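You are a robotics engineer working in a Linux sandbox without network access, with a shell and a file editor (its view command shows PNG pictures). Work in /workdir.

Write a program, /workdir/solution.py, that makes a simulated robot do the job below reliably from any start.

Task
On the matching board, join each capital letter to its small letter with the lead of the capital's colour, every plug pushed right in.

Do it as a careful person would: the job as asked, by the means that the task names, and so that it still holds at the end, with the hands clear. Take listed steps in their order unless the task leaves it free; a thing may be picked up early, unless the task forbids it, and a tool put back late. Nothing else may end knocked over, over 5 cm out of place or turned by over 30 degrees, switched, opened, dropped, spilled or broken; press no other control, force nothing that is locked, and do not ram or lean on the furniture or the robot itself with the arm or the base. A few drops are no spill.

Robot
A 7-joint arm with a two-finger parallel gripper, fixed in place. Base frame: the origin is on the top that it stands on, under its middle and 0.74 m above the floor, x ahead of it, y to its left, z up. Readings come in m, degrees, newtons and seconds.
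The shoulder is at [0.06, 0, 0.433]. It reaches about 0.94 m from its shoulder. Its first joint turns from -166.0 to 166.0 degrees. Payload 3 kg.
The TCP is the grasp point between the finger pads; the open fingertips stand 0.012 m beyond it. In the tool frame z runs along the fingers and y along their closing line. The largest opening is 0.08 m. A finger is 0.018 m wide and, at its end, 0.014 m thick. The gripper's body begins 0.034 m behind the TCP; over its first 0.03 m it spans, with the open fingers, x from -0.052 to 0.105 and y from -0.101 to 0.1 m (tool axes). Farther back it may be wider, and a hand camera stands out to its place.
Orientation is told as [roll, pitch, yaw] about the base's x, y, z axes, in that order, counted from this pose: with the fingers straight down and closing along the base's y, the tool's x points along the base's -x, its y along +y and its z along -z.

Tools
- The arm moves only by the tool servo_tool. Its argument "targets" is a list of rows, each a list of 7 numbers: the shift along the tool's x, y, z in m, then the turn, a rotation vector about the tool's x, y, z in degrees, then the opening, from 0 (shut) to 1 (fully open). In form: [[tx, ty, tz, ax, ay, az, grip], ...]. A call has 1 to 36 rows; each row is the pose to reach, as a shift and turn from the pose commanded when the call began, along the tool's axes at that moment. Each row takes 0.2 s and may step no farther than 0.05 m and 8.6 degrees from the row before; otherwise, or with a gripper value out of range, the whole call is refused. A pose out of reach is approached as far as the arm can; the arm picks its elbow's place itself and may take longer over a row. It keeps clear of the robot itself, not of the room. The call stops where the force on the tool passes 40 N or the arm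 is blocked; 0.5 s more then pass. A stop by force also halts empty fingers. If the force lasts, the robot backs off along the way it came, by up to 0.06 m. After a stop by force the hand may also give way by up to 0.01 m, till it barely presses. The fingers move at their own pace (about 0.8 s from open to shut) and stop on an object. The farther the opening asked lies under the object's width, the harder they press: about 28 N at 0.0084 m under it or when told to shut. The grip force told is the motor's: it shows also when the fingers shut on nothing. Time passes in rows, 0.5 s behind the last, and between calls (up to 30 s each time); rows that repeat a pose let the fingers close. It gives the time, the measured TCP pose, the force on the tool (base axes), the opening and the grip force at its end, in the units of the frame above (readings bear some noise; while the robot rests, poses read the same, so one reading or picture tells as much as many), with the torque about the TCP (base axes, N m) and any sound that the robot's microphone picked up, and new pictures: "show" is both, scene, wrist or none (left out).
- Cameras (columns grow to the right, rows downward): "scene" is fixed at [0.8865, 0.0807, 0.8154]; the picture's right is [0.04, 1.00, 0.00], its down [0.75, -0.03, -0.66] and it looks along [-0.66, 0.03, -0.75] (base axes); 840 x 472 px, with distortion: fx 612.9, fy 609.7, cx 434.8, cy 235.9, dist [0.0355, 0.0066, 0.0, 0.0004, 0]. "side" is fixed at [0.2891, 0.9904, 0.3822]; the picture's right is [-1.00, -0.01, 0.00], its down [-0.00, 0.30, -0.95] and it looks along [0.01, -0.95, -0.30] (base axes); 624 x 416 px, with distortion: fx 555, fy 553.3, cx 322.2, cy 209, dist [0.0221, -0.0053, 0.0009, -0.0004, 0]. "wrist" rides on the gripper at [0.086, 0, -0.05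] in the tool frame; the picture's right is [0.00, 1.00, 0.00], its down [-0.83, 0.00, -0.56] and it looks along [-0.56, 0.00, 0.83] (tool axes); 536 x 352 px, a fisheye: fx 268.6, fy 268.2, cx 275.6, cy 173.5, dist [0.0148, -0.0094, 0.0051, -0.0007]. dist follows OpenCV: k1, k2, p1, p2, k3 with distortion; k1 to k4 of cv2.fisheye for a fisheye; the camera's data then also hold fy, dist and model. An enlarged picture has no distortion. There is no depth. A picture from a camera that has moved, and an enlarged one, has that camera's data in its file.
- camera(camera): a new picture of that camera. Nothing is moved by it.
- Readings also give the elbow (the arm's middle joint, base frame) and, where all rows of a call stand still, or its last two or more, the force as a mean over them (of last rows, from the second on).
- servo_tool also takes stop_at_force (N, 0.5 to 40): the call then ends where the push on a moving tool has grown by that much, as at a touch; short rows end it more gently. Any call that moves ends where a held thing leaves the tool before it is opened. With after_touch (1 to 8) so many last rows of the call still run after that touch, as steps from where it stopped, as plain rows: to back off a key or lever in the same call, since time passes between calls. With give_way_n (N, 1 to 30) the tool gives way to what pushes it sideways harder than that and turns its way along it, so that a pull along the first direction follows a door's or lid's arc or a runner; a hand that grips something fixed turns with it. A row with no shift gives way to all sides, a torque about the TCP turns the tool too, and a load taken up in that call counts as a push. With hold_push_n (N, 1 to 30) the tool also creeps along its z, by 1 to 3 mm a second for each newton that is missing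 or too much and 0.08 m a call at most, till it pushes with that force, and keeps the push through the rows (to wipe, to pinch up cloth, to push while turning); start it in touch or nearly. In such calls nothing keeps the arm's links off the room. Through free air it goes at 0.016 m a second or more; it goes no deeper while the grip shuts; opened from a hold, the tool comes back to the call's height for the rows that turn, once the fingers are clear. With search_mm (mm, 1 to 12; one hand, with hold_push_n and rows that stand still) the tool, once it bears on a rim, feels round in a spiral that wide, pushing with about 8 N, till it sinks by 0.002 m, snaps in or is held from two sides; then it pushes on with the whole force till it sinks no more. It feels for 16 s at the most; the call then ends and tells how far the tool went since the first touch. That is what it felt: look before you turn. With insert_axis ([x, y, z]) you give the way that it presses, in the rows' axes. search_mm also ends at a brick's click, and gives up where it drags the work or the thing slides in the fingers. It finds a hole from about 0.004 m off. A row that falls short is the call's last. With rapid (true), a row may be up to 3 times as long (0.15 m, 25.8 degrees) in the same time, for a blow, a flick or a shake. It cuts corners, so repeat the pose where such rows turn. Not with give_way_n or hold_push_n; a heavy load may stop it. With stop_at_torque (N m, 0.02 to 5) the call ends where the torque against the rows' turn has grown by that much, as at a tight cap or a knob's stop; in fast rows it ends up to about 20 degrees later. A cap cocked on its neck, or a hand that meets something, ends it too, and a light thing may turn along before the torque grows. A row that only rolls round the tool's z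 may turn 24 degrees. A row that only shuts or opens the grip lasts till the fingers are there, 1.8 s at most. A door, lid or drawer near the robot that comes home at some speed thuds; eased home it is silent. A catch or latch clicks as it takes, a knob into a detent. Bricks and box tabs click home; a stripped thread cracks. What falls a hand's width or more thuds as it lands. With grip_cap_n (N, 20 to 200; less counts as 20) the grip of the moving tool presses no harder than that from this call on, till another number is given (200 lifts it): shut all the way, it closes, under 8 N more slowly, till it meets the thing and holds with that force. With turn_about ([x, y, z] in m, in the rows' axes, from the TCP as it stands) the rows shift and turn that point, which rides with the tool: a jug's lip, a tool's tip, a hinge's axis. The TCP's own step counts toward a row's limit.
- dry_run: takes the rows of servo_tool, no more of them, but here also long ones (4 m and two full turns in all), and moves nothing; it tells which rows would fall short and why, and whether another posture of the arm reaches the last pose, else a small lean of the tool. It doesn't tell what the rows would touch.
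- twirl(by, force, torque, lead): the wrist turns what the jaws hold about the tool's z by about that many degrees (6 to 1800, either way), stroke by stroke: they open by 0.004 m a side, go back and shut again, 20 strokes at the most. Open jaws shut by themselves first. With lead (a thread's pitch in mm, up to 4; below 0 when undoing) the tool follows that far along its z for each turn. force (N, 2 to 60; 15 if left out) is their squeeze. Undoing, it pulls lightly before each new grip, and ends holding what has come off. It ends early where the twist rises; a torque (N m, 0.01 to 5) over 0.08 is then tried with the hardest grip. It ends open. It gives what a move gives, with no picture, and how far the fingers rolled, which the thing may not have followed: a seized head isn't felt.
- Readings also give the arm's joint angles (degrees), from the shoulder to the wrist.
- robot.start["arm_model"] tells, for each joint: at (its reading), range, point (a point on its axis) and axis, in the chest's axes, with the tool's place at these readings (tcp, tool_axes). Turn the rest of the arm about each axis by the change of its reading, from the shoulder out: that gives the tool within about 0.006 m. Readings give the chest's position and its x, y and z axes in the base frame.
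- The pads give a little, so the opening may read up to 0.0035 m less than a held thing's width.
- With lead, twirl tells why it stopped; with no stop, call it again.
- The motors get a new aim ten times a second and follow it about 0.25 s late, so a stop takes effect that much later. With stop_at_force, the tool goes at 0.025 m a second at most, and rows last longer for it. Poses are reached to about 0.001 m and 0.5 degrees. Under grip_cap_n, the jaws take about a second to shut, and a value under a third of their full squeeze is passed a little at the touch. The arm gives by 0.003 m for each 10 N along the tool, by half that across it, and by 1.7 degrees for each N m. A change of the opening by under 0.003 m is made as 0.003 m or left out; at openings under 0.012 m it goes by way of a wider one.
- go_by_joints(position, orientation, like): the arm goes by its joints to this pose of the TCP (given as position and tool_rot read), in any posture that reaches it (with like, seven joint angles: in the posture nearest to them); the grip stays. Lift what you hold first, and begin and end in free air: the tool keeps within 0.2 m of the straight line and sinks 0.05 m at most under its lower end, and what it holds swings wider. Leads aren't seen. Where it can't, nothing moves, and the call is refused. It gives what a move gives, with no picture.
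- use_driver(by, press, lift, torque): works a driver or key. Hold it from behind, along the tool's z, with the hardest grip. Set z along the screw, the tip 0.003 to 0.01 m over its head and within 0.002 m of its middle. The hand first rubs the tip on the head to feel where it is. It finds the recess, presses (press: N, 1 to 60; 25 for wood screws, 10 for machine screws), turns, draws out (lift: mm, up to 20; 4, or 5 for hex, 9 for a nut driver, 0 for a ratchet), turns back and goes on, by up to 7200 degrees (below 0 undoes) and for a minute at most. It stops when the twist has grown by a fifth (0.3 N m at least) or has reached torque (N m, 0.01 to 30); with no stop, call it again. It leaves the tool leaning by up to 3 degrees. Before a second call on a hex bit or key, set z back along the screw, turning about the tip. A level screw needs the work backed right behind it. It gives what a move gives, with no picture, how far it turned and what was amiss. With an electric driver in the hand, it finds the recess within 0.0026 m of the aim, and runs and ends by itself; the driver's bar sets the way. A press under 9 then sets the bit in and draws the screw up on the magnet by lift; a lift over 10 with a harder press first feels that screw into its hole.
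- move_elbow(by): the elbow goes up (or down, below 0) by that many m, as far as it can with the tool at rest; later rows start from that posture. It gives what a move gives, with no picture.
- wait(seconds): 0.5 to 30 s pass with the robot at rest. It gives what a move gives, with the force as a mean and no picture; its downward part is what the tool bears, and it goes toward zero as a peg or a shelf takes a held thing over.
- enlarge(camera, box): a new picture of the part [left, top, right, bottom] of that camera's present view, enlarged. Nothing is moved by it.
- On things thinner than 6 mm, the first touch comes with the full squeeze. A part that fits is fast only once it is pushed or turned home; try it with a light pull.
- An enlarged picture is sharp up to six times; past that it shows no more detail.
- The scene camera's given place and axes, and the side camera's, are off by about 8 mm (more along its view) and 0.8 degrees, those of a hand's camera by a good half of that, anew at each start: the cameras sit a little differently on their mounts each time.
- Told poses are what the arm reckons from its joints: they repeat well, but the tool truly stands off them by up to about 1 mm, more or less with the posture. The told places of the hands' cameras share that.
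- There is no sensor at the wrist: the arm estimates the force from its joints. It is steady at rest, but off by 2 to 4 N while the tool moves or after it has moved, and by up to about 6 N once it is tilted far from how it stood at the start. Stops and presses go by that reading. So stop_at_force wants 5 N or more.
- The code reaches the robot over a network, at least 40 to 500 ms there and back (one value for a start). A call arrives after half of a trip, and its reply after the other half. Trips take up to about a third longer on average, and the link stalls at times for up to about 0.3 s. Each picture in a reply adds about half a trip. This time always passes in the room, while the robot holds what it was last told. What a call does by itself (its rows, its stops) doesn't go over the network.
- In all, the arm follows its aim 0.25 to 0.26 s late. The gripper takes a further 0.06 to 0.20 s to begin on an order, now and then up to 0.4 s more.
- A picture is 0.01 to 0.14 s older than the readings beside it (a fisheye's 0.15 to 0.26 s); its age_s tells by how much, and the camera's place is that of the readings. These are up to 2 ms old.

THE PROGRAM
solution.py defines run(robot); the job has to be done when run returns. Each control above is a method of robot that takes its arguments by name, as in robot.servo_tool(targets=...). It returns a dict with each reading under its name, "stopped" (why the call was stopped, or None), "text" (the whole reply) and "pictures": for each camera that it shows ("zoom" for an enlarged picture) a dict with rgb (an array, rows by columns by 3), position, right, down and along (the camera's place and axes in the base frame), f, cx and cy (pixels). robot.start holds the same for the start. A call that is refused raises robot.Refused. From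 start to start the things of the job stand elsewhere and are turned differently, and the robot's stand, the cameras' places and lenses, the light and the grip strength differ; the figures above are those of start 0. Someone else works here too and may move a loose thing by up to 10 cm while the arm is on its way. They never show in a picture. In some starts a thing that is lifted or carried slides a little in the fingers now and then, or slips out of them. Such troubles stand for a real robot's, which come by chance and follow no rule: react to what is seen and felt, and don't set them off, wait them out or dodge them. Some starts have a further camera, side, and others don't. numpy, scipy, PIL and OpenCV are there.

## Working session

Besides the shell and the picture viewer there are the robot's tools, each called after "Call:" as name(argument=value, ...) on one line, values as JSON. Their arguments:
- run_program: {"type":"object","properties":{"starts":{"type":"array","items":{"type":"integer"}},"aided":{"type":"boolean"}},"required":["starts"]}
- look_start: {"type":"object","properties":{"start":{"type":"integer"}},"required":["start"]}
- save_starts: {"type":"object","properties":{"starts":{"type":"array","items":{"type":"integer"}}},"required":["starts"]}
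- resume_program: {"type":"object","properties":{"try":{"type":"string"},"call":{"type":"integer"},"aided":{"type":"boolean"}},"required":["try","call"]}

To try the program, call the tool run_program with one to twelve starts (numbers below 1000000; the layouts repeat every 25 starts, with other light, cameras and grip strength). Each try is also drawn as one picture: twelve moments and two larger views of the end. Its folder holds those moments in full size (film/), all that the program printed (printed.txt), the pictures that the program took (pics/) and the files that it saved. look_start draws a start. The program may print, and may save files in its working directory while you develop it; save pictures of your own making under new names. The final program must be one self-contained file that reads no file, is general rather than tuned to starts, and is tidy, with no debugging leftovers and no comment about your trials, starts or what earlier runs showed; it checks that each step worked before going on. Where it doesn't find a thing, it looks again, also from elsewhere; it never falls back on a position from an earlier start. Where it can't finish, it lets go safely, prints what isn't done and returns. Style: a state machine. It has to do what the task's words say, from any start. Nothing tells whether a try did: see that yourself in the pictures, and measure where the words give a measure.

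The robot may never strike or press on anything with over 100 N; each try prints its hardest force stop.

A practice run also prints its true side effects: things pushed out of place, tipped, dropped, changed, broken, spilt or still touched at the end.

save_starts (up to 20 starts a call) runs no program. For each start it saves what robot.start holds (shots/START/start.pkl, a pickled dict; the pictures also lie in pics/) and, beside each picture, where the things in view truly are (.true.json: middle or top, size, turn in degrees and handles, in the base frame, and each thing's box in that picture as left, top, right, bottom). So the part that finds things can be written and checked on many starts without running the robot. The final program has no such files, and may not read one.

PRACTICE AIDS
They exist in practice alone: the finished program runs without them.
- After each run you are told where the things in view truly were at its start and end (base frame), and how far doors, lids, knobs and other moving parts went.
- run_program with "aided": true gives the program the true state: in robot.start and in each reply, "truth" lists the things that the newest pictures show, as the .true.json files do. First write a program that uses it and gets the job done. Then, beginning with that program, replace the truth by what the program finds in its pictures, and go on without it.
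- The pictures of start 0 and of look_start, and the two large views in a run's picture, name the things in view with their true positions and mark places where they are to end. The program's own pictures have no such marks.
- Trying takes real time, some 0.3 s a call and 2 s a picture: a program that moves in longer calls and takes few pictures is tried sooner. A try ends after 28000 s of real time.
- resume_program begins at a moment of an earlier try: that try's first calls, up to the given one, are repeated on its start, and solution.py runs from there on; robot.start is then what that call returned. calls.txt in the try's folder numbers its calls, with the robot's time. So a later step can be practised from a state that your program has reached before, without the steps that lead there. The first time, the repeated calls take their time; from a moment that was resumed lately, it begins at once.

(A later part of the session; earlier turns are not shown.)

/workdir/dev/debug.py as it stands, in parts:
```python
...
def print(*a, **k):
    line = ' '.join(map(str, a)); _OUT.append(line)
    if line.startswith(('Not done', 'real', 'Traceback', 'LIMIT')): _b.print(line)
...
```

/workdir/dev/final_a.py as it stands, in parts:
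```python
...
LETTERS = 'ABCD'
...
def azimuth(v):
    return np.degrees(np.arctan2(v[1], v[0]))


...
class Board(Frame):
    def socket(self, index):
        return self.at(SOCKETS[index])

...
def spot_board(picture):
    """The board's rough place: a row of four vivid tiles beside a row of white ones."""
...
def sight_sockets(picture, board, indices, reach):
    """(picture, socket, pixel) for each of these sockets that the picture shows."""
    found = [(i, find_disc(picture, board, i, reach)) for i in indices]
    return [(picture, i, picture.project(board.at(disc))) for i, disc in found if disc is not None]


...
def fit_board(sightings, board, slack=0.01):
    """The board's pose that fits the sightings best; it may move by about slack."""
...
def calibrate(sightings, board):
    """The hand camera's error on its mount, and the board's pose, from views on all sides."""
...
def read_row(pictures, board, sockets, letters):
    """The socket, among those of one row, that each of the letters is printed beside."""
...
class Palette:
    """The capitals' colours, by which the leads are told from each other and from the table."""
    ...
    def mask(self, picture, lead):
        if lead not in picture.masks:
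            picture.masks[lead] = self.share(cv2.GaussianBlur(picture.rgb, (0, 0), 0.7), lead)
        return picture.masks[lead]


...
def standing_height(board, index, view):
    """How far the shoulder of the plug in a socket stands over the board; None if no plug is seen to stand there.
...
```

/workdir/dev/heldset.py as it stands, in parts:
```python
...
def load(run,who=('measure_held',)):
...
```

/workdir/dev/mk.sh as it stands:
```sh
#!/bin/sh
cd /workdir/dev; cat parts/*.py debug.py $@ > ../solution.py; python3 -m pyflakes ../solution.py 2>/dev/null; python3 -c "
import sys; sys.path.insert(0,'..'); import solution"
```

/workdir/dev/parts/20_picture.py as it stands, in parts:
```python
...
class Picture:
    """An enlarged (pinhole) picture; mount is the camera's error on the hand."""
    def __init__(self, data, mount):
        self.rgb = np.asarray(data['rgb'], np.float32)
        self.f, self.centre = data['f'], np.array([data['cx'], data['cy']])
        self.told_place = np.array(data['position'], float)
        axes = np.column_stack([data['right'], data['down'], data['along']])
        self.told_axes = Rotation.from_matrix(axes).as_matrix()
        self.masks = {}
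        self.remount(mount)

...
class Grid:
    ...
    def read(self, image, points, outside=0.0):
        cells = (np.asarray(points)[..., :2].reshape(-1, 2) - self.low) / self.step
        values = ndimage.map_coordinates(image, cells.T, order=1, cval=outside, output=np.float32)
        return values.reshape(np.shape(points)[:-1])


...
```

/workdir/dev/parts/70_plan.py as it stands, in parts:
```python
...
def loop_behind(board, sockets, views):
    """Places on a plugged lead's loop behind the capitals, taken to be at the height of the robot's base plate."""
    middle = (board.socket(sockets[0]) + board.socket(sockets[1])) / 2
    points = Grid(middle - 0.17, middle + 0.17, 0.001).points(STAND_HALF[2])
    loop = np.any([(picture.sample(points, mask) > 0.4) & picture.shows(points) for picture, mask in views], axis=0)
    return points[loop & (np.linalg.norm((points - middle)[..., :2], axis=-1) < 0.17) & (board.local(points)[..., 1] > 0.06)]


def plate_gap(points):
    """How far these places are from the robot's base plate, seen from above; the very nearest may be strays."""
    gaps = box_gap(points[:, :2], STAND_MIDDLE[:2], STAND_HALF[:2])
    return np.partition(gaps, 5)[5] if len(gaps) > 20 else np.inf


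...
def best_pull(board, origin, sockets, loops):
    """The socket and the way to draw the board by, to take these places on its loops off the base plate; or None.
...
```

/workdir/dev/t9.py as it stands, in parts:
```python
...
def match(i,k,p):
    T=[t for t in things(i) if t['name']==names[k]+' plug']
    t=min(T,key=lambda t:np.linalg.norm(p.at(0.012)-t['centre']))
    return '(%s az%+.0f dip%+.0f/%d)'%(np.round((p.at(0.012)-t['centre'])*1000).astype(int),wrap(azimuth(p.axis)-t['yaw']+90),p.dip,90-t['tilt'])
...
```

View /workdir/runs/041_start223/film.png

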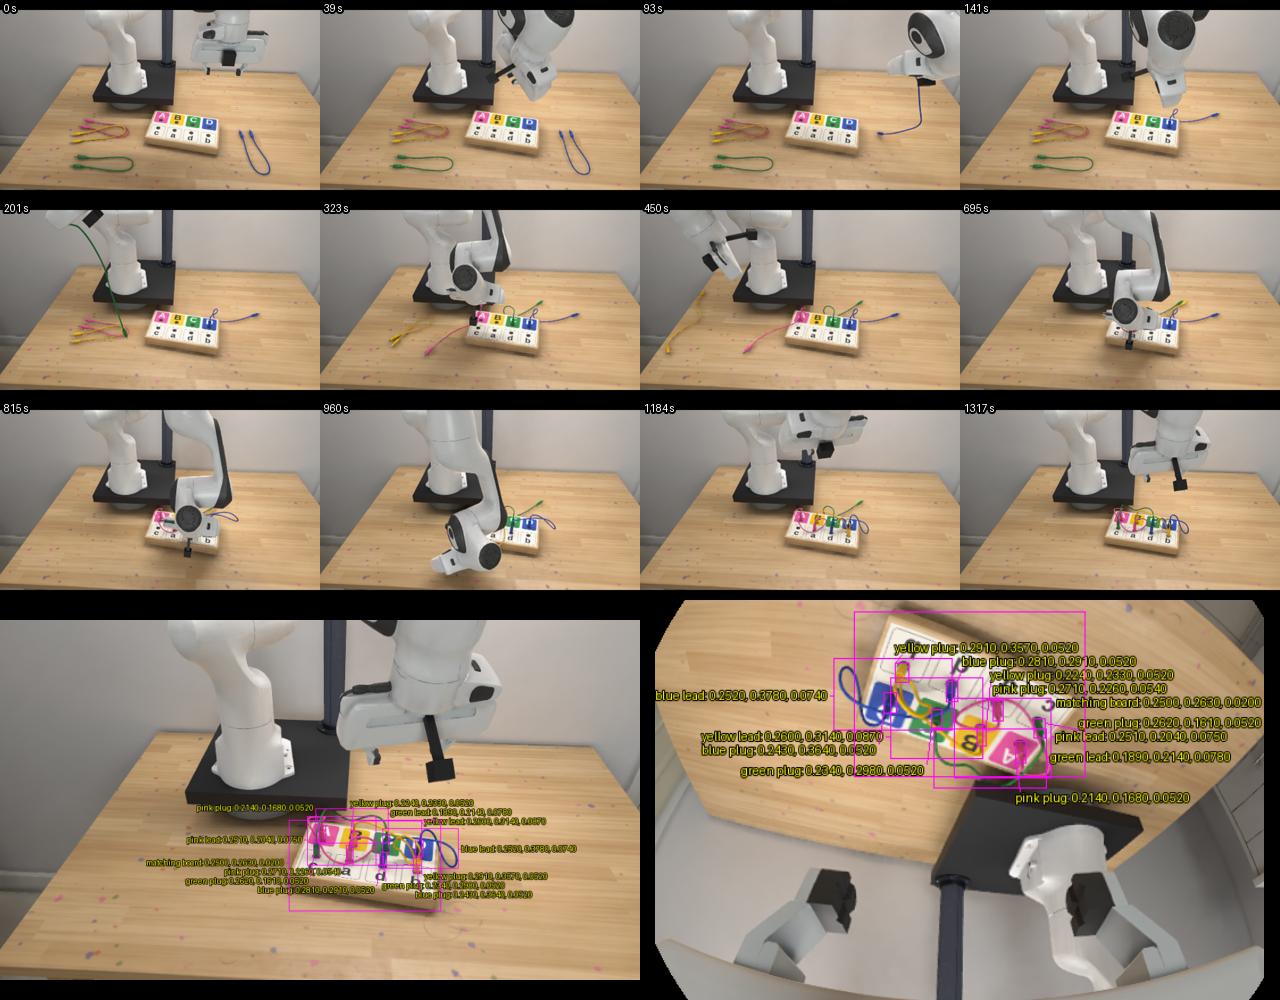

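```bash
cd /workdir; python3 - <<'EOF'
import cv2,numpy as np
r='runs/041_start223/pics/%d_zoom.png'
def f(n,h):
    im=cv2.imread(r%n); im=cv2.resize(im,(int(im.shape[1]*h/im.shape[0]),h),interpolation=cv2.INTER_AREA); cv2.putText(im,str(n),(5,24),0,0.8,(0,255,255),2); return im
a=np.hstack([f(n,600) for n in (774,775)]); b=np.hstack([f(n,330) for n in (779,780,781,782,783,784,785,786,791,792)])
W=1900
a=cv2.resize(a,(W,int(a.shape[0]*W/a.shape[1]))); b=cv2.resize(b,(W,int(b.shape[0]*W/b.shape[1])))
cv2.imwrite('v/a.jpg',np.vstack([a,b]),[1,90])
EOF
sed -n 610,696p solution.py
```

```text
    picture, mask = view
    side, eye = hand.axes[:, 1], picture.place
    depth = np.cross(side, guess.axis)
    middles = np.array([guess.middle + slide * guess.axis + off * side
                        for slide in np.arange(-0.012, 0.0121, 0.0005) for off in np.arange(-0.003, 0.0031, 0.0005)])
    scores = likeness(picture, mask, middles, np.tile(guess.axis, (len(middles), 1)))
    if scores.max() < 0.5:
        return None
    start = middles[scores > scores.max() - 0.03].mean(0) + BARREL / 2 * guess.axis
    smooth = np.sqrt(cv2.GaussianBlur(picture.rgb, (0, 0), 0.7))
    slide, offset, distance, pivot, skew = range(5)

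    def poses(x):
        shoulders = start + x[:, [slide]] * guess.axis + x[:, [offset]] * side
        axes = unit(guess.axis + np.tan(x[:, [pivot]]) * depth + x[:, [skew]] * side)
        return shoulders + x[:, [distance]] * unit(shoulders - eye), axes

    def edge(shoulders, axes, rows):
        across = unit(np.cross(axes, shoulders - eye))
        points = shoulders[:, None] + rows[:, :3] @ np.stack([-axes, across, np.cross(axes, across)], 1)
        out = 0.00008 * rows[:, 3:] @ np.stack([axes, across], 1)
        return np.sqrt(np.linalg.norm(picture.sample(points + out, smooth) - picture.sample(points - out, smooth), axis=-1))

    def front(*pose):
        facing = ((eye - pose[0]) * pose[1]).sum(1, keepdims=True) > 0
        return (np.maximum(edge(*pose, NEAR_RIM), facing * edge(*pose, FAR_RIM)).mean(1)
                + 0.5 * np.where(facing, edge(*pose, PIN_FOOT), edge(*pose, RIM_AT_PIN)).mean(1))

    def body(*pose):
        strayed = (pose[0] - GRIP_BACK * pose[1] - guess.at(GRIP_BACK)) @ depth
        return edge(*pose, FLANKS).mean(1) + 0.9 * edge(*pose, BACK_RIM).mean(1) - 0.1 * np.log1p((strayed / 0.001) ** 2)

    x = np.zeros((101, 5))
    x[:, pivot] = np.linspace(-0.5, 0.5, len(x))
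    for score, part, span, count in ((front, slide, 0.003, 61), (body, offset, 0.0008, 17), (body, distance, 0.012, 49),
                                     (body, skew, 0.04, 21), (body, offset, 0.0003, 13), (front, slide, 0.0001, 11),
                                     (body, distance, 0.003, 31), (body, skew, 0.008, 9), (body, offset, 0.0001, 7),
                                     (body, distance, 0.0004, 9)):
        tries = np.repeat(x[:, None], count, 1)
        tries[:, :, part] += np.linspace(-span, span, count)
        x = tries[np.arange(len(x)), score(*poses(tries.reshape(-1, 5))).reshape(len(x), count).argmax(1)]
    shoulders, axes = poses(x)
    best = ndimage.gaussian_filter1d(front(shoulders, axes) + body(shoulders, axes), 0.8).argmax()
    return Plug(guess.lead, shoulders[best] - BARREL / 2 * axes[best], axes[best])


def standing_height(board, index, view):
    """How far the shoulder of the plug in a socket stands over the board; None if no plug is seen to stand there.

    It is told by where the barrel ends and its sleeve begins, as the foot may stand on a tile of its own colour.
    """
    picture, mask = view
    up, foot = board.axes[:, 2], board.socket(index)
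    across = unit(np.cross(up, picture.place - foot))
    step, sight = 0.00025, unit(picture.place - foot - BARREL * up)
    heights, offsets = np.arange(0.008, 0.06, step), np.arange(-32, 33) * step
    strip = picture.sample(foot + heights[:, None, None] * up + offsets[:, None] * across, mask)
    past = heights[:, None] - BARREL - 0.0025 * abs(sight @ up) / np.linalg.norm(np.cross(sight, up))
    best = 0.0, None
    for height, offset in product(np.arange(-0.002, PIN, step), np.arange(-6, 7) * step):
        over, out = past - height, offsets - offset
        below, above = (over < 0) & (over > -0.007), (over > 0) & (over < 0.007)
        sides = [(side * out > 0.0043) & (side * out < 0.0055) for side in (-1, 1)]
        filled = min(strip[part].mean() for part in (below & sides[0], below & sides[1], above & (np.abs(out) < 0.002)))
        best = max(best, (filled - min(strip[above & side].mean() for side in sides), height), key=lambda entry: entry[0])
    return best[1] if best[0] > 0.3 else None


def cord_at_foot(board, index, picture, masks):
    """Where a cord runs under a plug that stands out of its socket: 1 behind the pin, -1 before it, 0 if none shows."""
    foot, up = board.socket(index), board.axes[:, 2]
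    across = unit(np.cross(up, picture.place - foot))
    frame = Frame(foot, np.column_stack([np.cross(up, across), across, up]))
    beside = [frame.at(lattice(np.arange(-8, 13), side * np.array([7, 8, 9]), 2) / 1000).reshape(3, -1, 3) for side in (-1, 1)]
    before = frame.at(lattice(-5, [-1, 0, 1], 1) / 1000)[None]
    if any(picture.sample(before, mask).min() > 0.5 for mask in masks):
        return -1
    return int(sum((picture.sample(points, mask).min(0) > 0.5).sum() for mask in masks for points in beside) > 2)


def is_empty(board, index, view):
    """Whether a socket's disc is plain to see, with nothing of the lead's colour in its middle."""
    picture, mask = view
    points = board.socket(index) + lattice(*[np.arange(-0.003, 0.0031, 0.001)] * 2, 0.0)[None]
    return picture.sample(points, mask).mean() < 0.3 and find_disc(picture, board, index, 0.004) is not None
```

View /workdir/v/a.jpg

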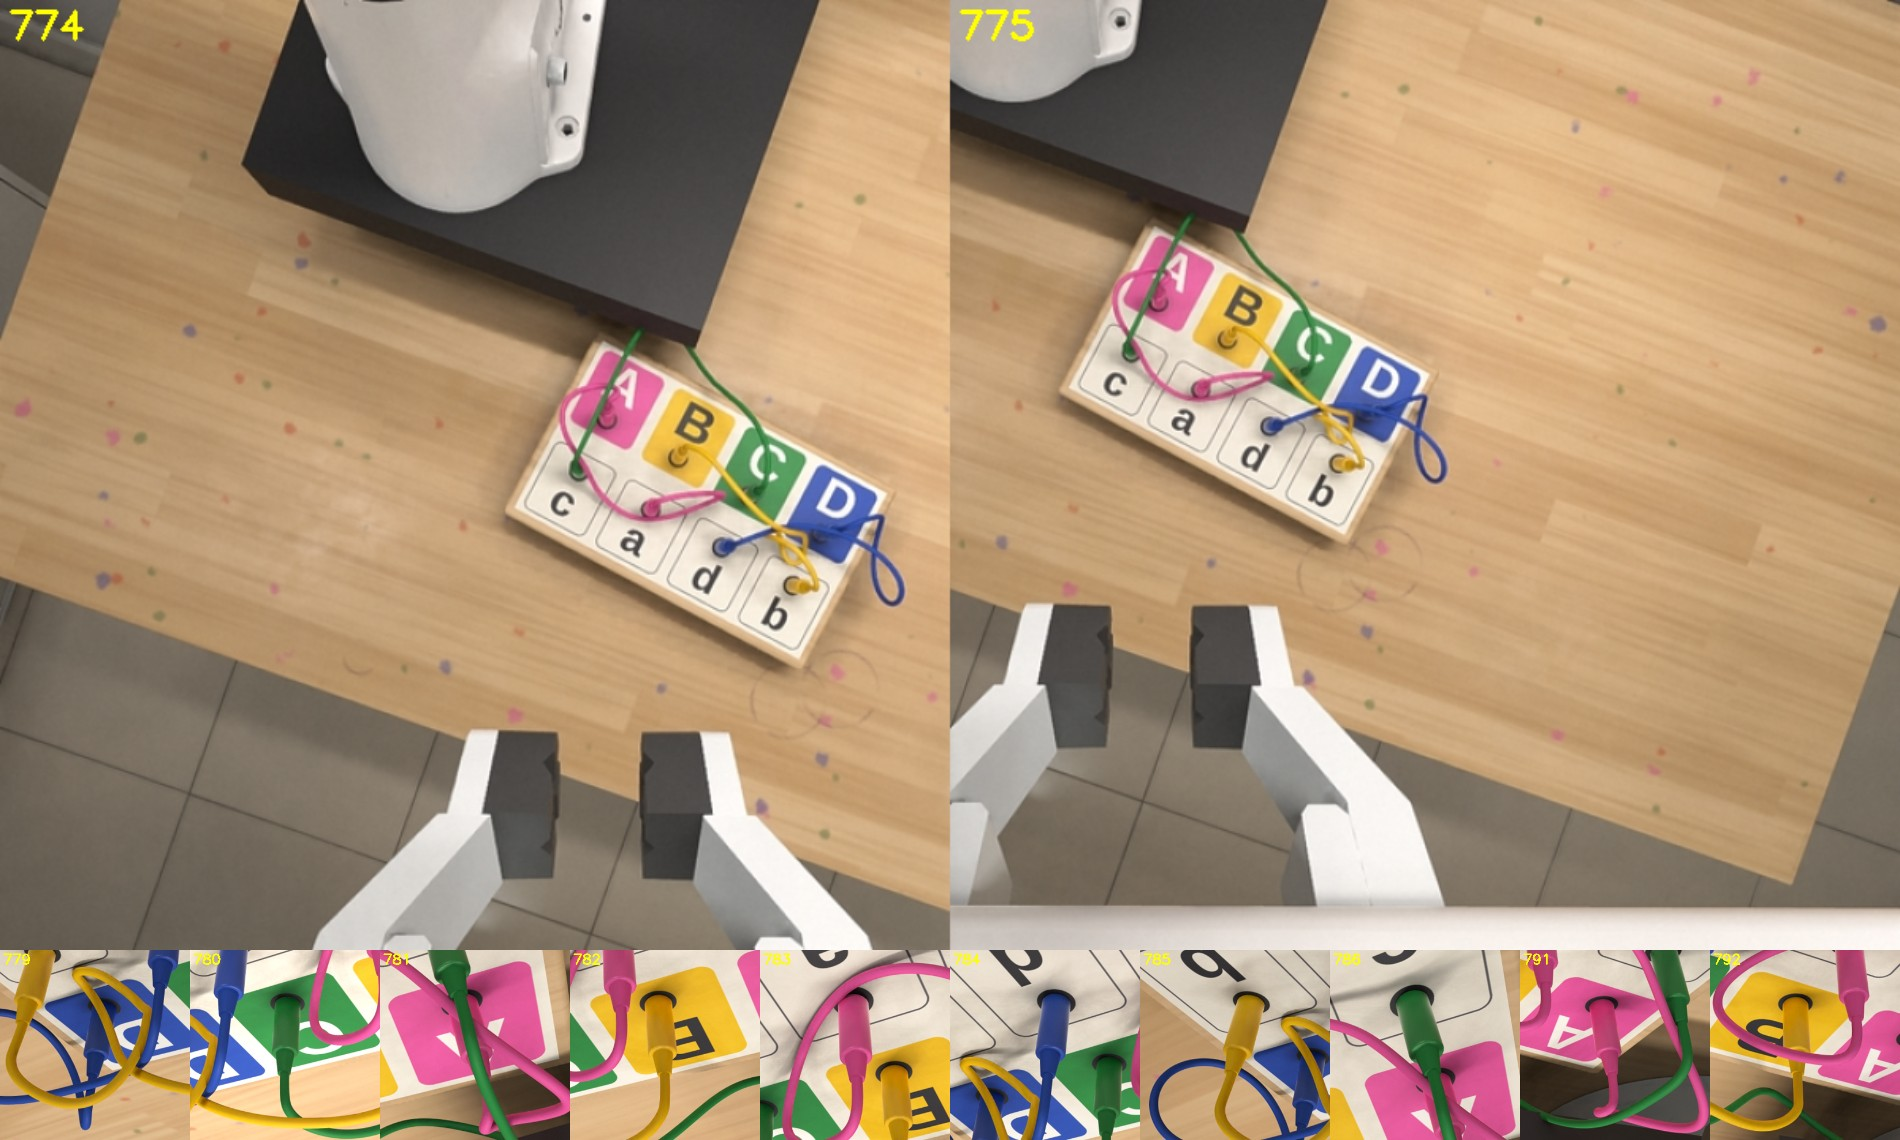

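```bash
cd /workdir; python3 - <<'EOF'
import cv2,numpy as np,glob,json
L=[]
for f in sorted(glob.glob('runs/041_start223/pics/*_zoom.json')):
    d=json.load(open(f)); n=int(f.split('/')[-1][:3])
    p=np.array(d['position']); a=np.array(d['along'])
    if np.hypot(p[0]-0.271,p[1]-0.226)<0.09 and p[2]<0.25: L.append(n); print(n,np.round(p,3),d.get('clock'),round(d['f']))
print(list(d))
ims=[]
for n in L[-16:]:
    im=cv2.imread('runs/041_start223/pics/%03d_zoom.png'%n); h=420; im=cv2.resize(im,(min(int(im.shape[1]*h/im.shape[0]),460),h),interpolation=cv2.INTER_AREA); cv2.putText(im,str(n),(5,24),0,0.8,(0,255,255),2)
    ims.append(np.pad(im,((0,0),(0,460-im.shape[1]),(0,0))))
while len(ims)%4: ims.append(0*ims[0])
cv2.imwrite('v/a.jpg',np.vstack([np.hstack(ims[i:i+4]) for i in range(0,len(ims),4)]),[1,90])
EOF
cat dev/resume.py; cat dev/y1.py
```

```text
155 [0.335 0.281 0.12 ] None 338
156 [0.335 0.281 0.12 ] None 1169
160 [0.339 0.283 0.06 ] None 964
161 [0.339 0.283 0.06 ] None 1166
171 [0.331 0.283 0.065] None 845
218 [0.321 0.154 0.133] None 376
219 [0.321 0.154 0.133] None 1187
222 [0.322 0.156 0.07 ] None 992
223 [0.322 0.156 0.07 ] None 1186
232 [0.313 0.155 0.076] None 872
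340 [0.332 0.237 0.132] None 385
341 [0.332 0.237 0.132] None 1169
344 [0.332 0.236 0.067] None 980
345 [0.332 0.236 0.067] None 1171
353 [0.323 0.236 0.074] None 878
['position', 'right', 'down', 'along', 'f', 'cx', 'cy', 'age_s']


# ---- development only: go on from a logged state.  Needs FROM = (run, call)
def _unplain(o):
    if isinstance(o, tuple) and len(o) == 3 and isinstance(o[0], str) and o[0] == 'obj':
        x = object.__new__(globals()[o[1]]); x.__dict__.update(_unplain(o[2])); return x
    if isinstance(o, Counter): return o
    if isinstance(o, dict): return {k: _unplain(v) for k, v in o.items()}
    if isinstance(o, list): return [_unplain(v) for v in o]
    return o
def _uncl(d):
    if not d: return None
    c = object.__new__(Clutter); low, step, shape = d['grid']
    c.grid = Grid(low, low + (np.array(shape) - 0.5) * step, step)
    c.leads = [np.unpackbits(m)[:shape[0] * shape[1]].reshape(shape).astype(bool) for m in d['leads']]; c.plugs = _unplain(d['plugs'])
    c.traces = [np.unpackbits(m)[:shape[0] * shape[1]].reshape(shape).astype(bool) for m in d.get('traces', d['leads'])]
    return c
def run(robot):
    global RESUME
    name, call = FROM[:2]
    log = _pk.load(open('/workdir/runs/%s/log.pkl' % name, 'rb'))
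    first = next((e['start'] for e in log if e['who'] == 'start'), None) or _pk.load(open('/workdir/shots/%s/start.pkl' % name.split('start')[1], 'rb'))
    e = [e for e in log if e['who'] == 'state' and e['n'] == call and (len(FROM) < 3 or e['state'] == FROM[2])][-1]
    now = {k: v for k, v in robot.start.items() if k != 'pictures'}
    if 'joint angles' not in now: now = {k: v for k, v in robot.wait(seconds=0.5).items() if k != 'pictures'}; call += 1
    robot.start.update(first); robot.start.update({k: v for k, v in now.items() if not k.startswith('chest')})
    spy = _Spy(robot); spy.n = call; spy.clock = now['clock']; spy.truth = now.get('truth')
    job = Job(spy)
    job.__dict__.update(_unplain(_pk.loads(e['job'])))
    job.arm.mount, job.arm.bias, job.arm.opening = e['arm']; job.arm.note(robot.start)
    job.clutter, job.nearby = _uncl(e['clutter']), _uncl(e['nearby'])
    if len(job.tried) != 8 or not all(isinstance(t, list) for t in job.tried): job.tried = [[] for _ in SOCKETS]
    if job.grasp is not None and not hasattr(job.grasp, 'slack'): job.grasp.slack = TAUT
    job.__dict__.setdefault('raked', False)
    if job.origin is None and job.room: job.origin = job.board
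    RESUME = lambda j: (globals().get('PREP') or (lambda j: None))(j) or getattr(j, e['state'])
    job.run()
FROM = ('034_start61', 662, 'tidy')
def PREP(j): j.overlook()
LIMIT = 2000
```

View /workdir/v/a.jpg

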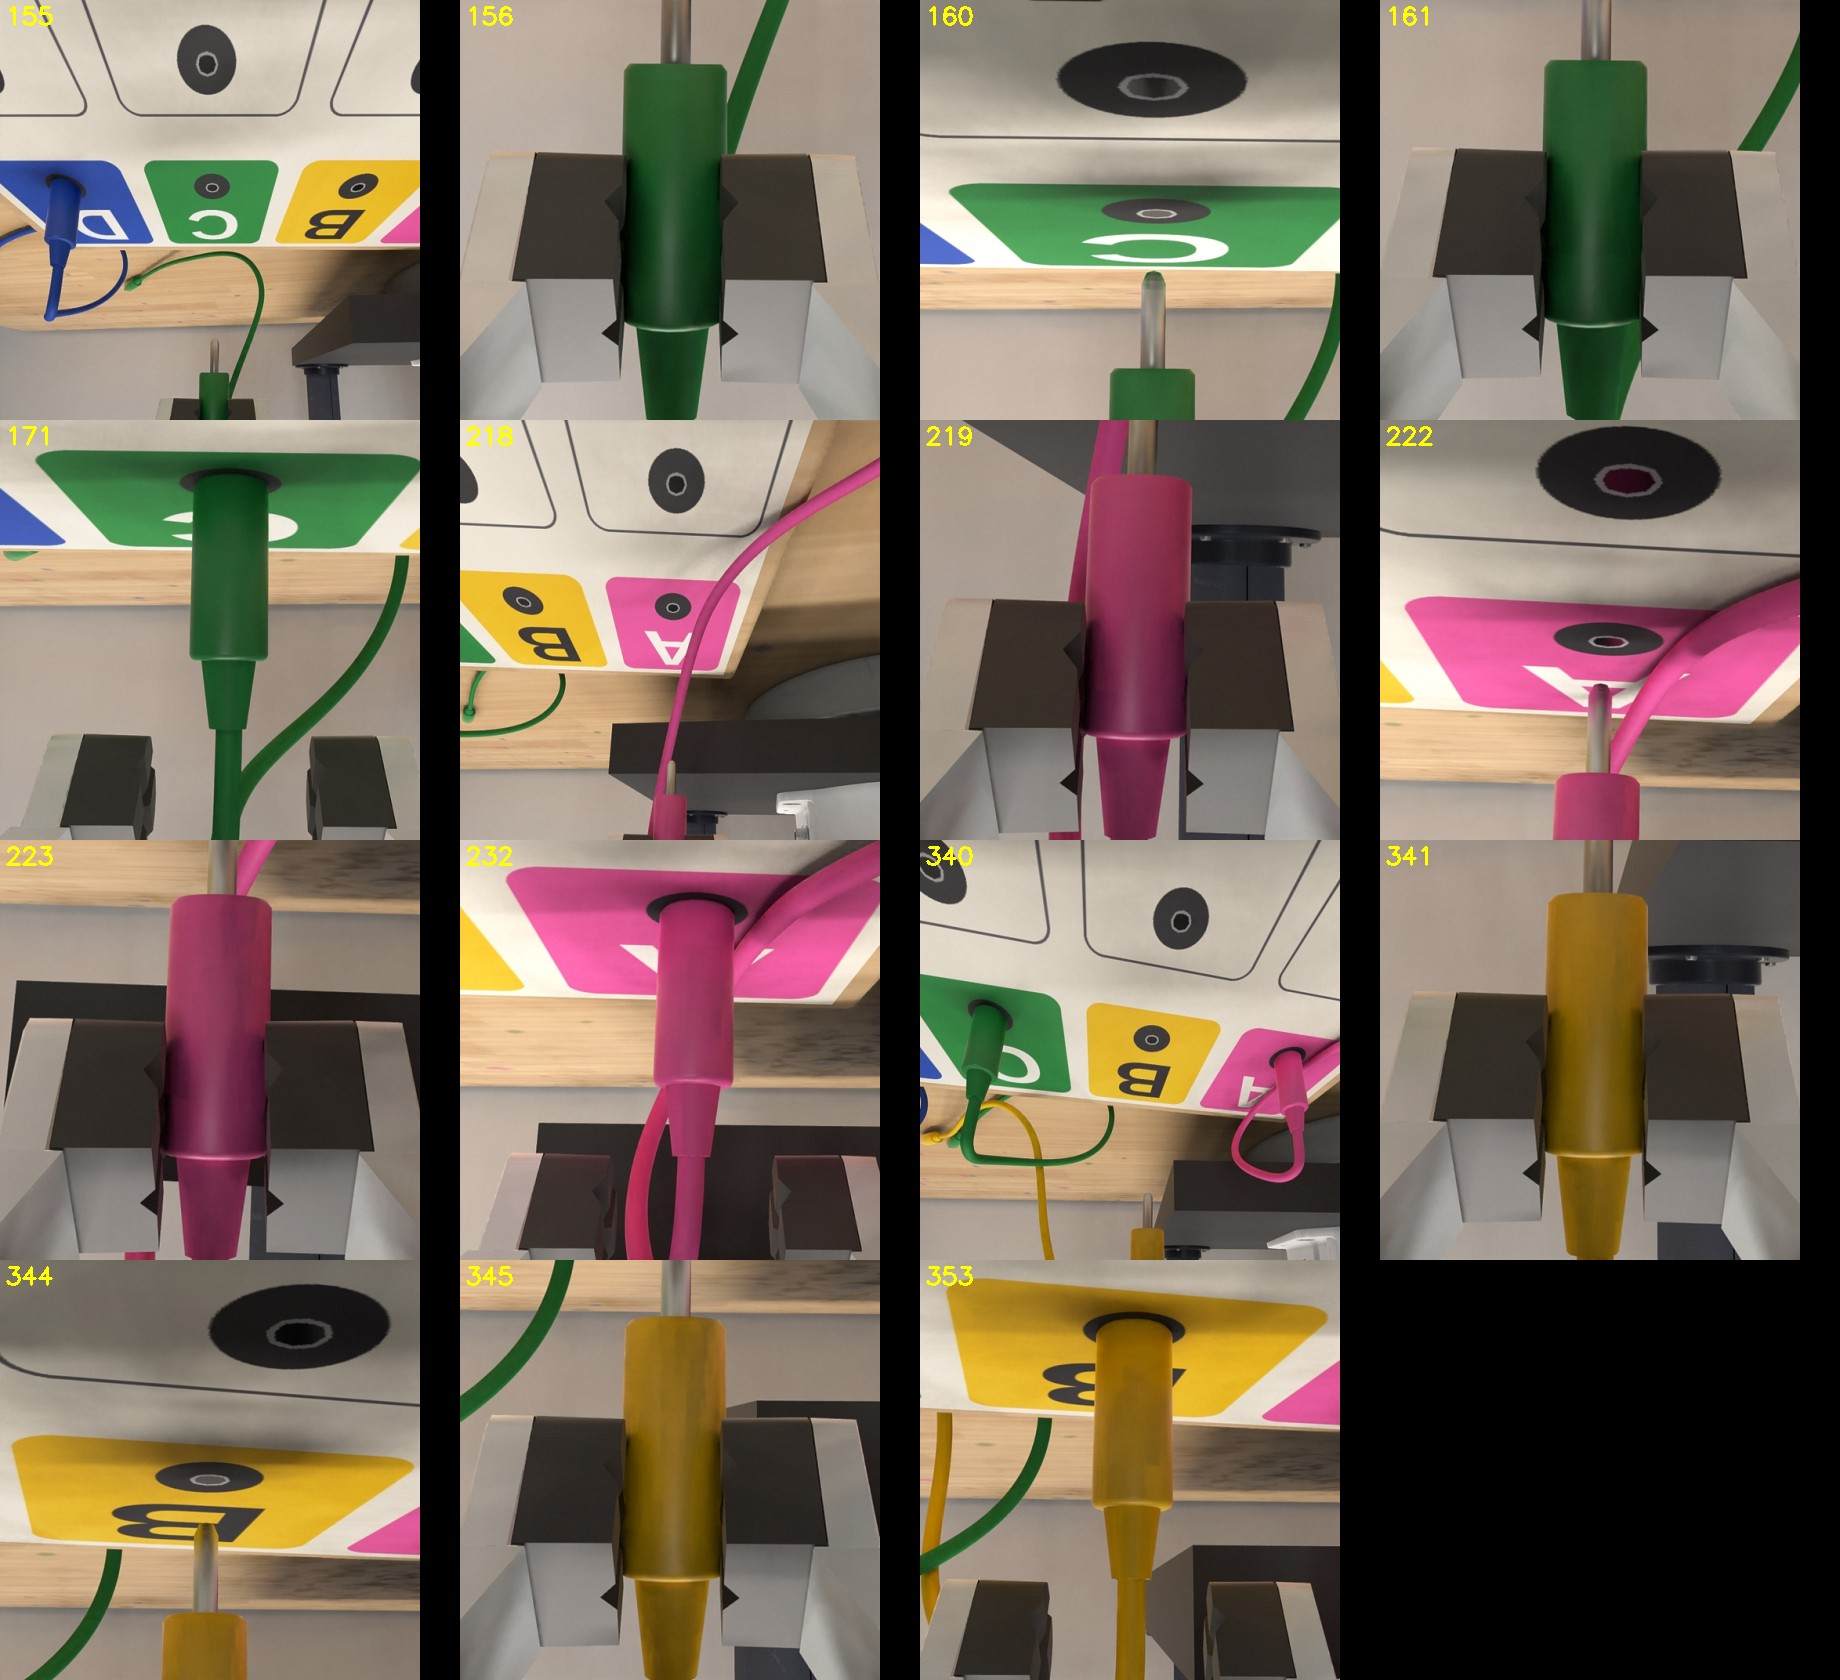

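```bash
cd /workdir; python3 - <<'EOF'
import cv2,numpy as np,glob,json
L=[]
for f in sorted(glob.glob('runs/041_start223/pics/*_zoom.json')):
    d=json.load(open(f)); n=int(f.split('/')[-1][:3])
    p=np.array(d['position']); a=np.array(d['along'])
    if np.hypot(p[0]-0.37,p[1]-0.21)<0.04 and p[2]<0.2 and n>360: L.append(n); print(n,np.round(p,3),round(d['f']))
ims=[]
for n in L[-15:]+[783]:
    im=cv2.imread('runs/041_start223/pics/%03d_zoom.png'%n); h=400; im=cv2.resize(im,(min(int(im.shape[1]*h/im.shape[0]),400),h),interpolation=cv2.INTER_AREA); cv2.putText(im,str(n),(5,24),0,0.8,(0,255,255),2)
    ims.append(np.pad(im,((0,0),(0,400-im.shape[1]),(0,0))))
while len(ims)%4: ims.append(0*ims[0])
cv2.imwrite('v/a.jpg',np.vstack([np.hstack(ims[i:i+4]) for i in range(0,len(ims),4)]),[1,90])
EOF
```

```text
418 [0.378 0.209 0.121] 355
419 [0.378 0.209 0.121] 1164
422 [0.377 0.211 0.058] 951
423 [0.377 0.211 0.058] 1152
431 [0.37  0.212 0.069] 852
```

View /workdir/v/a.jpg

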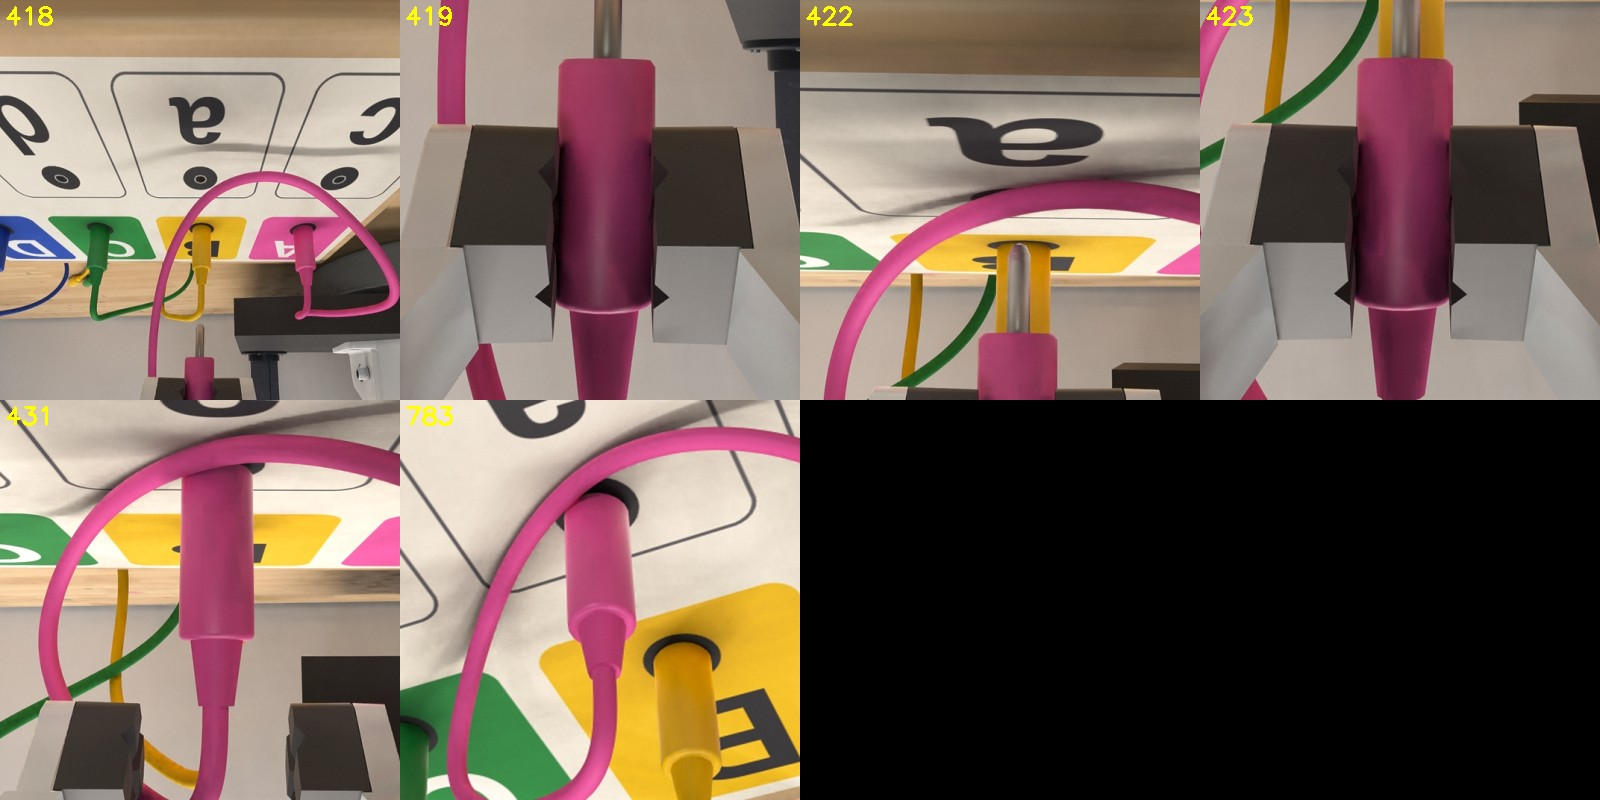

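```bash
cd /workdir/dev; cp -r parts parts_041; cat lim.py; ./mk.sh lim.py; awk '{print}' ../runs/041_start223/calls.txt | grep -n enlarge | sed -n '95,125p' | tr '\n' ';'; ls ../runs/041_start223/pics | grep zoom.png | sed -n '95,125p' | tr '\n' ' '
```

```text
LIMIT = 2100
STOP = lambda j: j.tries['seek', j.socket] > 6
427:427 772.0 s enlarge;428:428 772.2 s enlarge;438:438 801.5 s enlarge;439:439 801.5 s enlarge;442:442 808.1 s enlarge;443:443 808.7 s enlarge;451:451 821.7 s enlarge;459:459 837.5 s enlarge;460:460 837.6 s enlarge;464:464 843.8 s enlarge;466:466 845.7 s enlarge;470:470 855.6 s enlarge;472:472 857.7 s enlarge;477:477 875.4 s enlarge;485:485 888.0 s enlarge;487:487 890.2 s enlarge;502:502 933.6 s enlarge;503:503 933.7 s enlarge;508:508 940.2 s enlarge;510:510 942.1 s enlarge;515:515 953.1 s enlarge;517:517 954.6 s enlarge;527:527 969.5 s enlarge;528:528 969.8 s enlarge;536:536 994.6 s enlarge;537:537 994.7 s enlarge;540:540 1001.4 s enlarge;541:541 1002.0 s enlarge;550:550 1016.6 s enlarge;557:557 1029.4 s enlarge;564:564 1038.5 s enlarge;477_zoom.png 478_zoom.png 488_zoom.png 489_zoom.png 492_zoom.png 493_zoom.png 502_zoom.png 510_zoom.png 511_zoom.png 515_zoom.png 517_zoom.png 521_zoom.png 523_zoom.png 529_zoom.png 537_zoom.png 539_zoom.png 555_zoom.png 556_zoom.png 561_zoom.png 563_zoom.png 568_zoom.png 570_zoom.png 581_zoom.png 582_zoom.png 590_zoom.png 591_zoom.png 594_zoom.png 595_zoom.png 605_zoom.png 612_zoom.png 619_zoom.png 
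```

Call:
run_program(starts=[223], aided=true)

```text
start 223: the program ran to its end; ended at 1097 s after 602 calls; force stops 1, the hardest at 42 N; side effects: none; picture: runs/042_start223/film.png
truly, at the start (base frame, m): pink lead middle [0.243, -0.039, 0.004]; pink plug middle [0.24, -0.153, 0.006], turned -8.0 degrees; pink plug middle [0.2, -0.148, 0.008], turned -15.0 degrees; yellow lead middle [0.268, -0.054, 0.005]; yellow plug middle [0.323, -0.157, 0.006], turned 17.0 degrees; yellow plug middle [0.284, -0.169, 0.006], turned 16.0 degrees; green lead middle [0.419, 0.003, 0.004]; green plug middle [0.439, -0.112, 0.006], turned -1.0 degrees; green plug middle [0.398, -0.111, 0.007], turned -4.0 degrees; blue lead middle [0.348, 0.531, 0.004]; blue plug middle [0.237, 0.496, 0.006], turned -84.0 degrees; blue plug middle [0.233, 0.537, 0.007], turned -87.0 degrees; matching board middle [0.25, 0.263, 0.02], turned 82.0 degrees
truly, at the end (base frame, m): pink lead middle [0.264, 0.208, 0.076]; pink plug middle [0.222, 0.18, 0.052], turned 123.0 degrees; pink plug middle [0.285, 0.231, 0.052], turned -100.0 degrees; yellow lead middle [0.225, 0.319, 0.094]; yellow plug middle [0.239, 0.243, 0.052], turned -42.0 degrees; yellow plug middle [0.319, 0.359, 0.053], turned 82.0 degrees; green lead middle [0.203, 0.258, 0.102]; green plug middle [0.269, 0.167, 0.052], turned -127.0 degrees; green plug middle [0.255, 0.307, 0.052], turned 113.0 degrees; blue lead middle [0.294, 0.394, 0.093]; blue plug middle [0.302, 0.295, 0.052], turned -130.0 degrees; blue plug middle [0.272, 0.371, 0.052], turned 118.0 degrees; matching board middle [0.268, 0.27, 0.02], turned 75.0 degrees
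real 2080 t1097 home [0, 1, 2, 3, 4, 5, 6, 7] seek1:2
```

```bash
cd /workdir; cp dev/final_a.py solution.py; python3 - <<'EOF'
import glob
calls=[l.split() for l in open('runs/041_start223/calls.txt')]
en=[(int(c[0]),c[1]) for c in calls if c[3]=='enlarge']
pics=sorted(int(f.split('/')[-1][:3]) for f in glob.glob('runs/041_start223/pics/*_zoom.png'))
print(len(en),len(pics))
m=dict(zip(pics,en))
for p in (418,419,422,423,431,774,775,783): print(p,m[p])
EOF
sed -n 365,392p runs/041_start223/calls.txt | tr '\n' ';'; grep -h -A1 "stands" runs/039_*/trace.txt | grep stands | wc -l; cd dev; python3 - <<'EOF'
import glob,re
rows=[]
for f in sorted(glob.glob('../runs/03[4-9]_*/trace.txt')+glob.glob('../runs/042_*/trace.txt')):
    st=None; heard=[]
    for l in open(f):
        if l.startswith('#'):
            st=l.split()[2]
            if st=='push': heard=[]
        m=re.search(r'heard (\S+)',l)
        if m: heard.append(m.group(1))
        m=re.match(r'\s+stands (\S+) (\w) \[(.*)\]',l)
        if m and st=='release':
            z=float(m.group(3).split(',')[2]); rows.append((f.split('/')[2],m.group(2),m.group(1),z,tuple(heard)))
from collections import Counter
c=Counter((z,'snap' in ' '.join(h)) for _,_,s,z,h in rows)
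for k in sorted(c): print(k,c[k],sorted(Counter(s for _,_,s,z,h in rows if (z,'snap' in ' '.join(h))==k).items(),key=lambda e:float(e[0]) if e[0]!='None' else 99))
EOF
```

```text
164 164
418 (371, '675.9')
419 (372, '676.0')
422 (375, '682.7')
423 (376, '683.2')
431 (383, '695.1')
774 (715, '1298.7')
775 (716, '1298.8')
783 (724, '1307.9')
365 658.1 s servo_tool;366 663.3 s servo_tool;367 668.7 s servo_tool;368 669.5 s move_elbow;369 672.3 s servo_tool;370 675.9 s servo_tool;371 675.9 s enlarge;372 676.0 s enlarge;373 681.7 s servo_tool;374 682.7 s servo_tool;375 682.7 s enlarge;376 683.2 s enlarge;377 684.4 s servo_tool;378 685.3 s servo_tool;379 688.5 s servo_tool;380 690.9 s servo_tool;381 692.1 s servo_tool;382 695.0 s servo_tool;383 695.1 s enlarge;384 698.8 s servo_tool;385 700.5 s servo_tool;386 704.1 s servo_tool;387 707.9 s servo_tool;388 709.0 s servo_tool;389 709.1 s enlarge;390 709.2 s enlarge;391 713.0 s servo_tool;392 713.9 s move_elbow;242
(0.052, True) 185 [('-2.0', 1), ('-1.5', 1), ('-1.0', 1), ('-0.75', 16), ('-0.5', 60), ('-0.25', 62), ('0.0', 27), ('0.25', 11), ('0.5', 2), ('0.75', 1), ('1.0', 1), ('1.5', 1), ('3.0', 1)]
(0.053, True) 13 [('-0.75', 3), ('-0.5', 2), ('-0.25', 3), ('0.0', 3), ('0.25', 2)]
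(0.054, False) 1 [('1.5', 1)]
(0.054, True) 4 [('-0.5', 1), ('-0.25', 1), ('0.25', 1), ('1.75', 1)]
(0.055, False) 1 [('1.75', 1)]
(0.057, False) 12 [('4.25', 2), ('4.5', 2), ('4.75', 2), ('5.0', 3), ('5.25', 3)]
(0.058, False) 13 [('4.5', 3), ('4.75', 3), ('5.0', 2), ('5.5', 2), ('5.75', 1), ('6.0', 1), ('6.5', 1)]
(0.059, False) 8 [('5.5', 6), ('5.75', 2)]
(0.059, True) 1 [('-1.0', 1)]
(0.064, False) 1 [('4.0', 1)]
```

```bash
cd /workdir; cat > dev/t60.py <<'EOF'
import sys,glob,json,cv2,numpy as np
sys.path.insert(0,'/workdir/dev'); import importlib.util
src=''.join(open(f).read() for f in sorted(glob.glob('/workdir/dev/parts/*.py'))); exec(src)
def load(run,n,mount):
    d=json.load(open('/workdir/runs/%s/pics/%03d_zoom.json'%(run,n))); d['rgb']=cv2.imread('/workdir/runs/%s/pics/%03d_zoom.png'%(run,n))[...,::-1]
    return Picture(d,mount)
def numbers(run): return sorted(int(f.split('/')[-1][:3]) for f in glob.glob('/workdir/runs/%s/pics/*_zoom.png'%run))
def setup(run):
    N=numbers(run); mount=np.zeros(6); board=spot_board(load(run,N[0],mount)); pictures=[]
    S=lambda reach:[s for p in pictures for s in sight_sockets(p,board,range(8),reach)]
    for n in N[1:5]:
        pictures.append(load(run,n,mount))
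        if len(pictures)==1:
            board=spot_board(pictures[0]) or board; board=fit_board(S(0.016),board,0.03)
        mount,board=calibrate(S(0.016),board)
    mount,board=calibrate(S(0.003),board)
    caps=read_row(pictures,board,[0,1,2,3],LETTERS); smalls=read_row(pictures,board,[4,5,6,7],LETTERS.lower())
    return mount,board,Palette(pictures,board,caps),caps,smalls
if __name__=='__main__':
    run='041_start223'; mount,board,pal,caps,smalls=setup(run); print(board.place,azimuth(board.axes[:,0]))
    hi=load(run,418,mount); lo=load(run,422,mount)
    s=sight_sockets(hi,board,[4,5,6,7],0.006); s2=sight_sockets(lo,board,[5],0.004); print(len(s),len(s2))
    b=fit_board(s+s2,fit_board(s,board,0.005),0.005); print(b.socket(5),board.socket(5))
    for bb in (board,b):
        p=load(run,431,mount); print('431',standing_height(bb,5,(p,pal.mask(p,0))))
    for n,i,l in zip(range(779,787),[3,2,0,1,5,6,7,4],[3,2,0,1,0,3,1,2]):
        p=load(run,n,mount); print(n,'ABCDcadb'[i],standing_height(board,i,(p,pal.mask(p,l))))
    ov=[load(run,n,mount) for n in (774,775)]
    loops=np.concatenate([loop_behind(board,so,[(p,pal.mask(p,lead)) for p in ov]) for lead,so in enumerate(zip(caps,smalls))])
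    print('gap',plate_gap(loops),best_pull(board,board,smalls,loops))
EOF
python3 dev/t60.py
```

```text
[0.25288553 0.26165064 0.04026535] 81.63086661156709
3 0
[0.27221328 0.22540617 0.0406031 ] [0.27182674 0.22550887 0.04032479]
431 0.0012500000000000002
431 0.001
779 D -0.001
780 C -0.0005
781 A None
782 B 0.00475
783 a 0.0007499999999999998
784 d -0.00075
785 b -0.00125
786 c -0.00075
gap 0.010082378288961469 (4, array([0.01705328, 0.00089827, 0.        ]))
```

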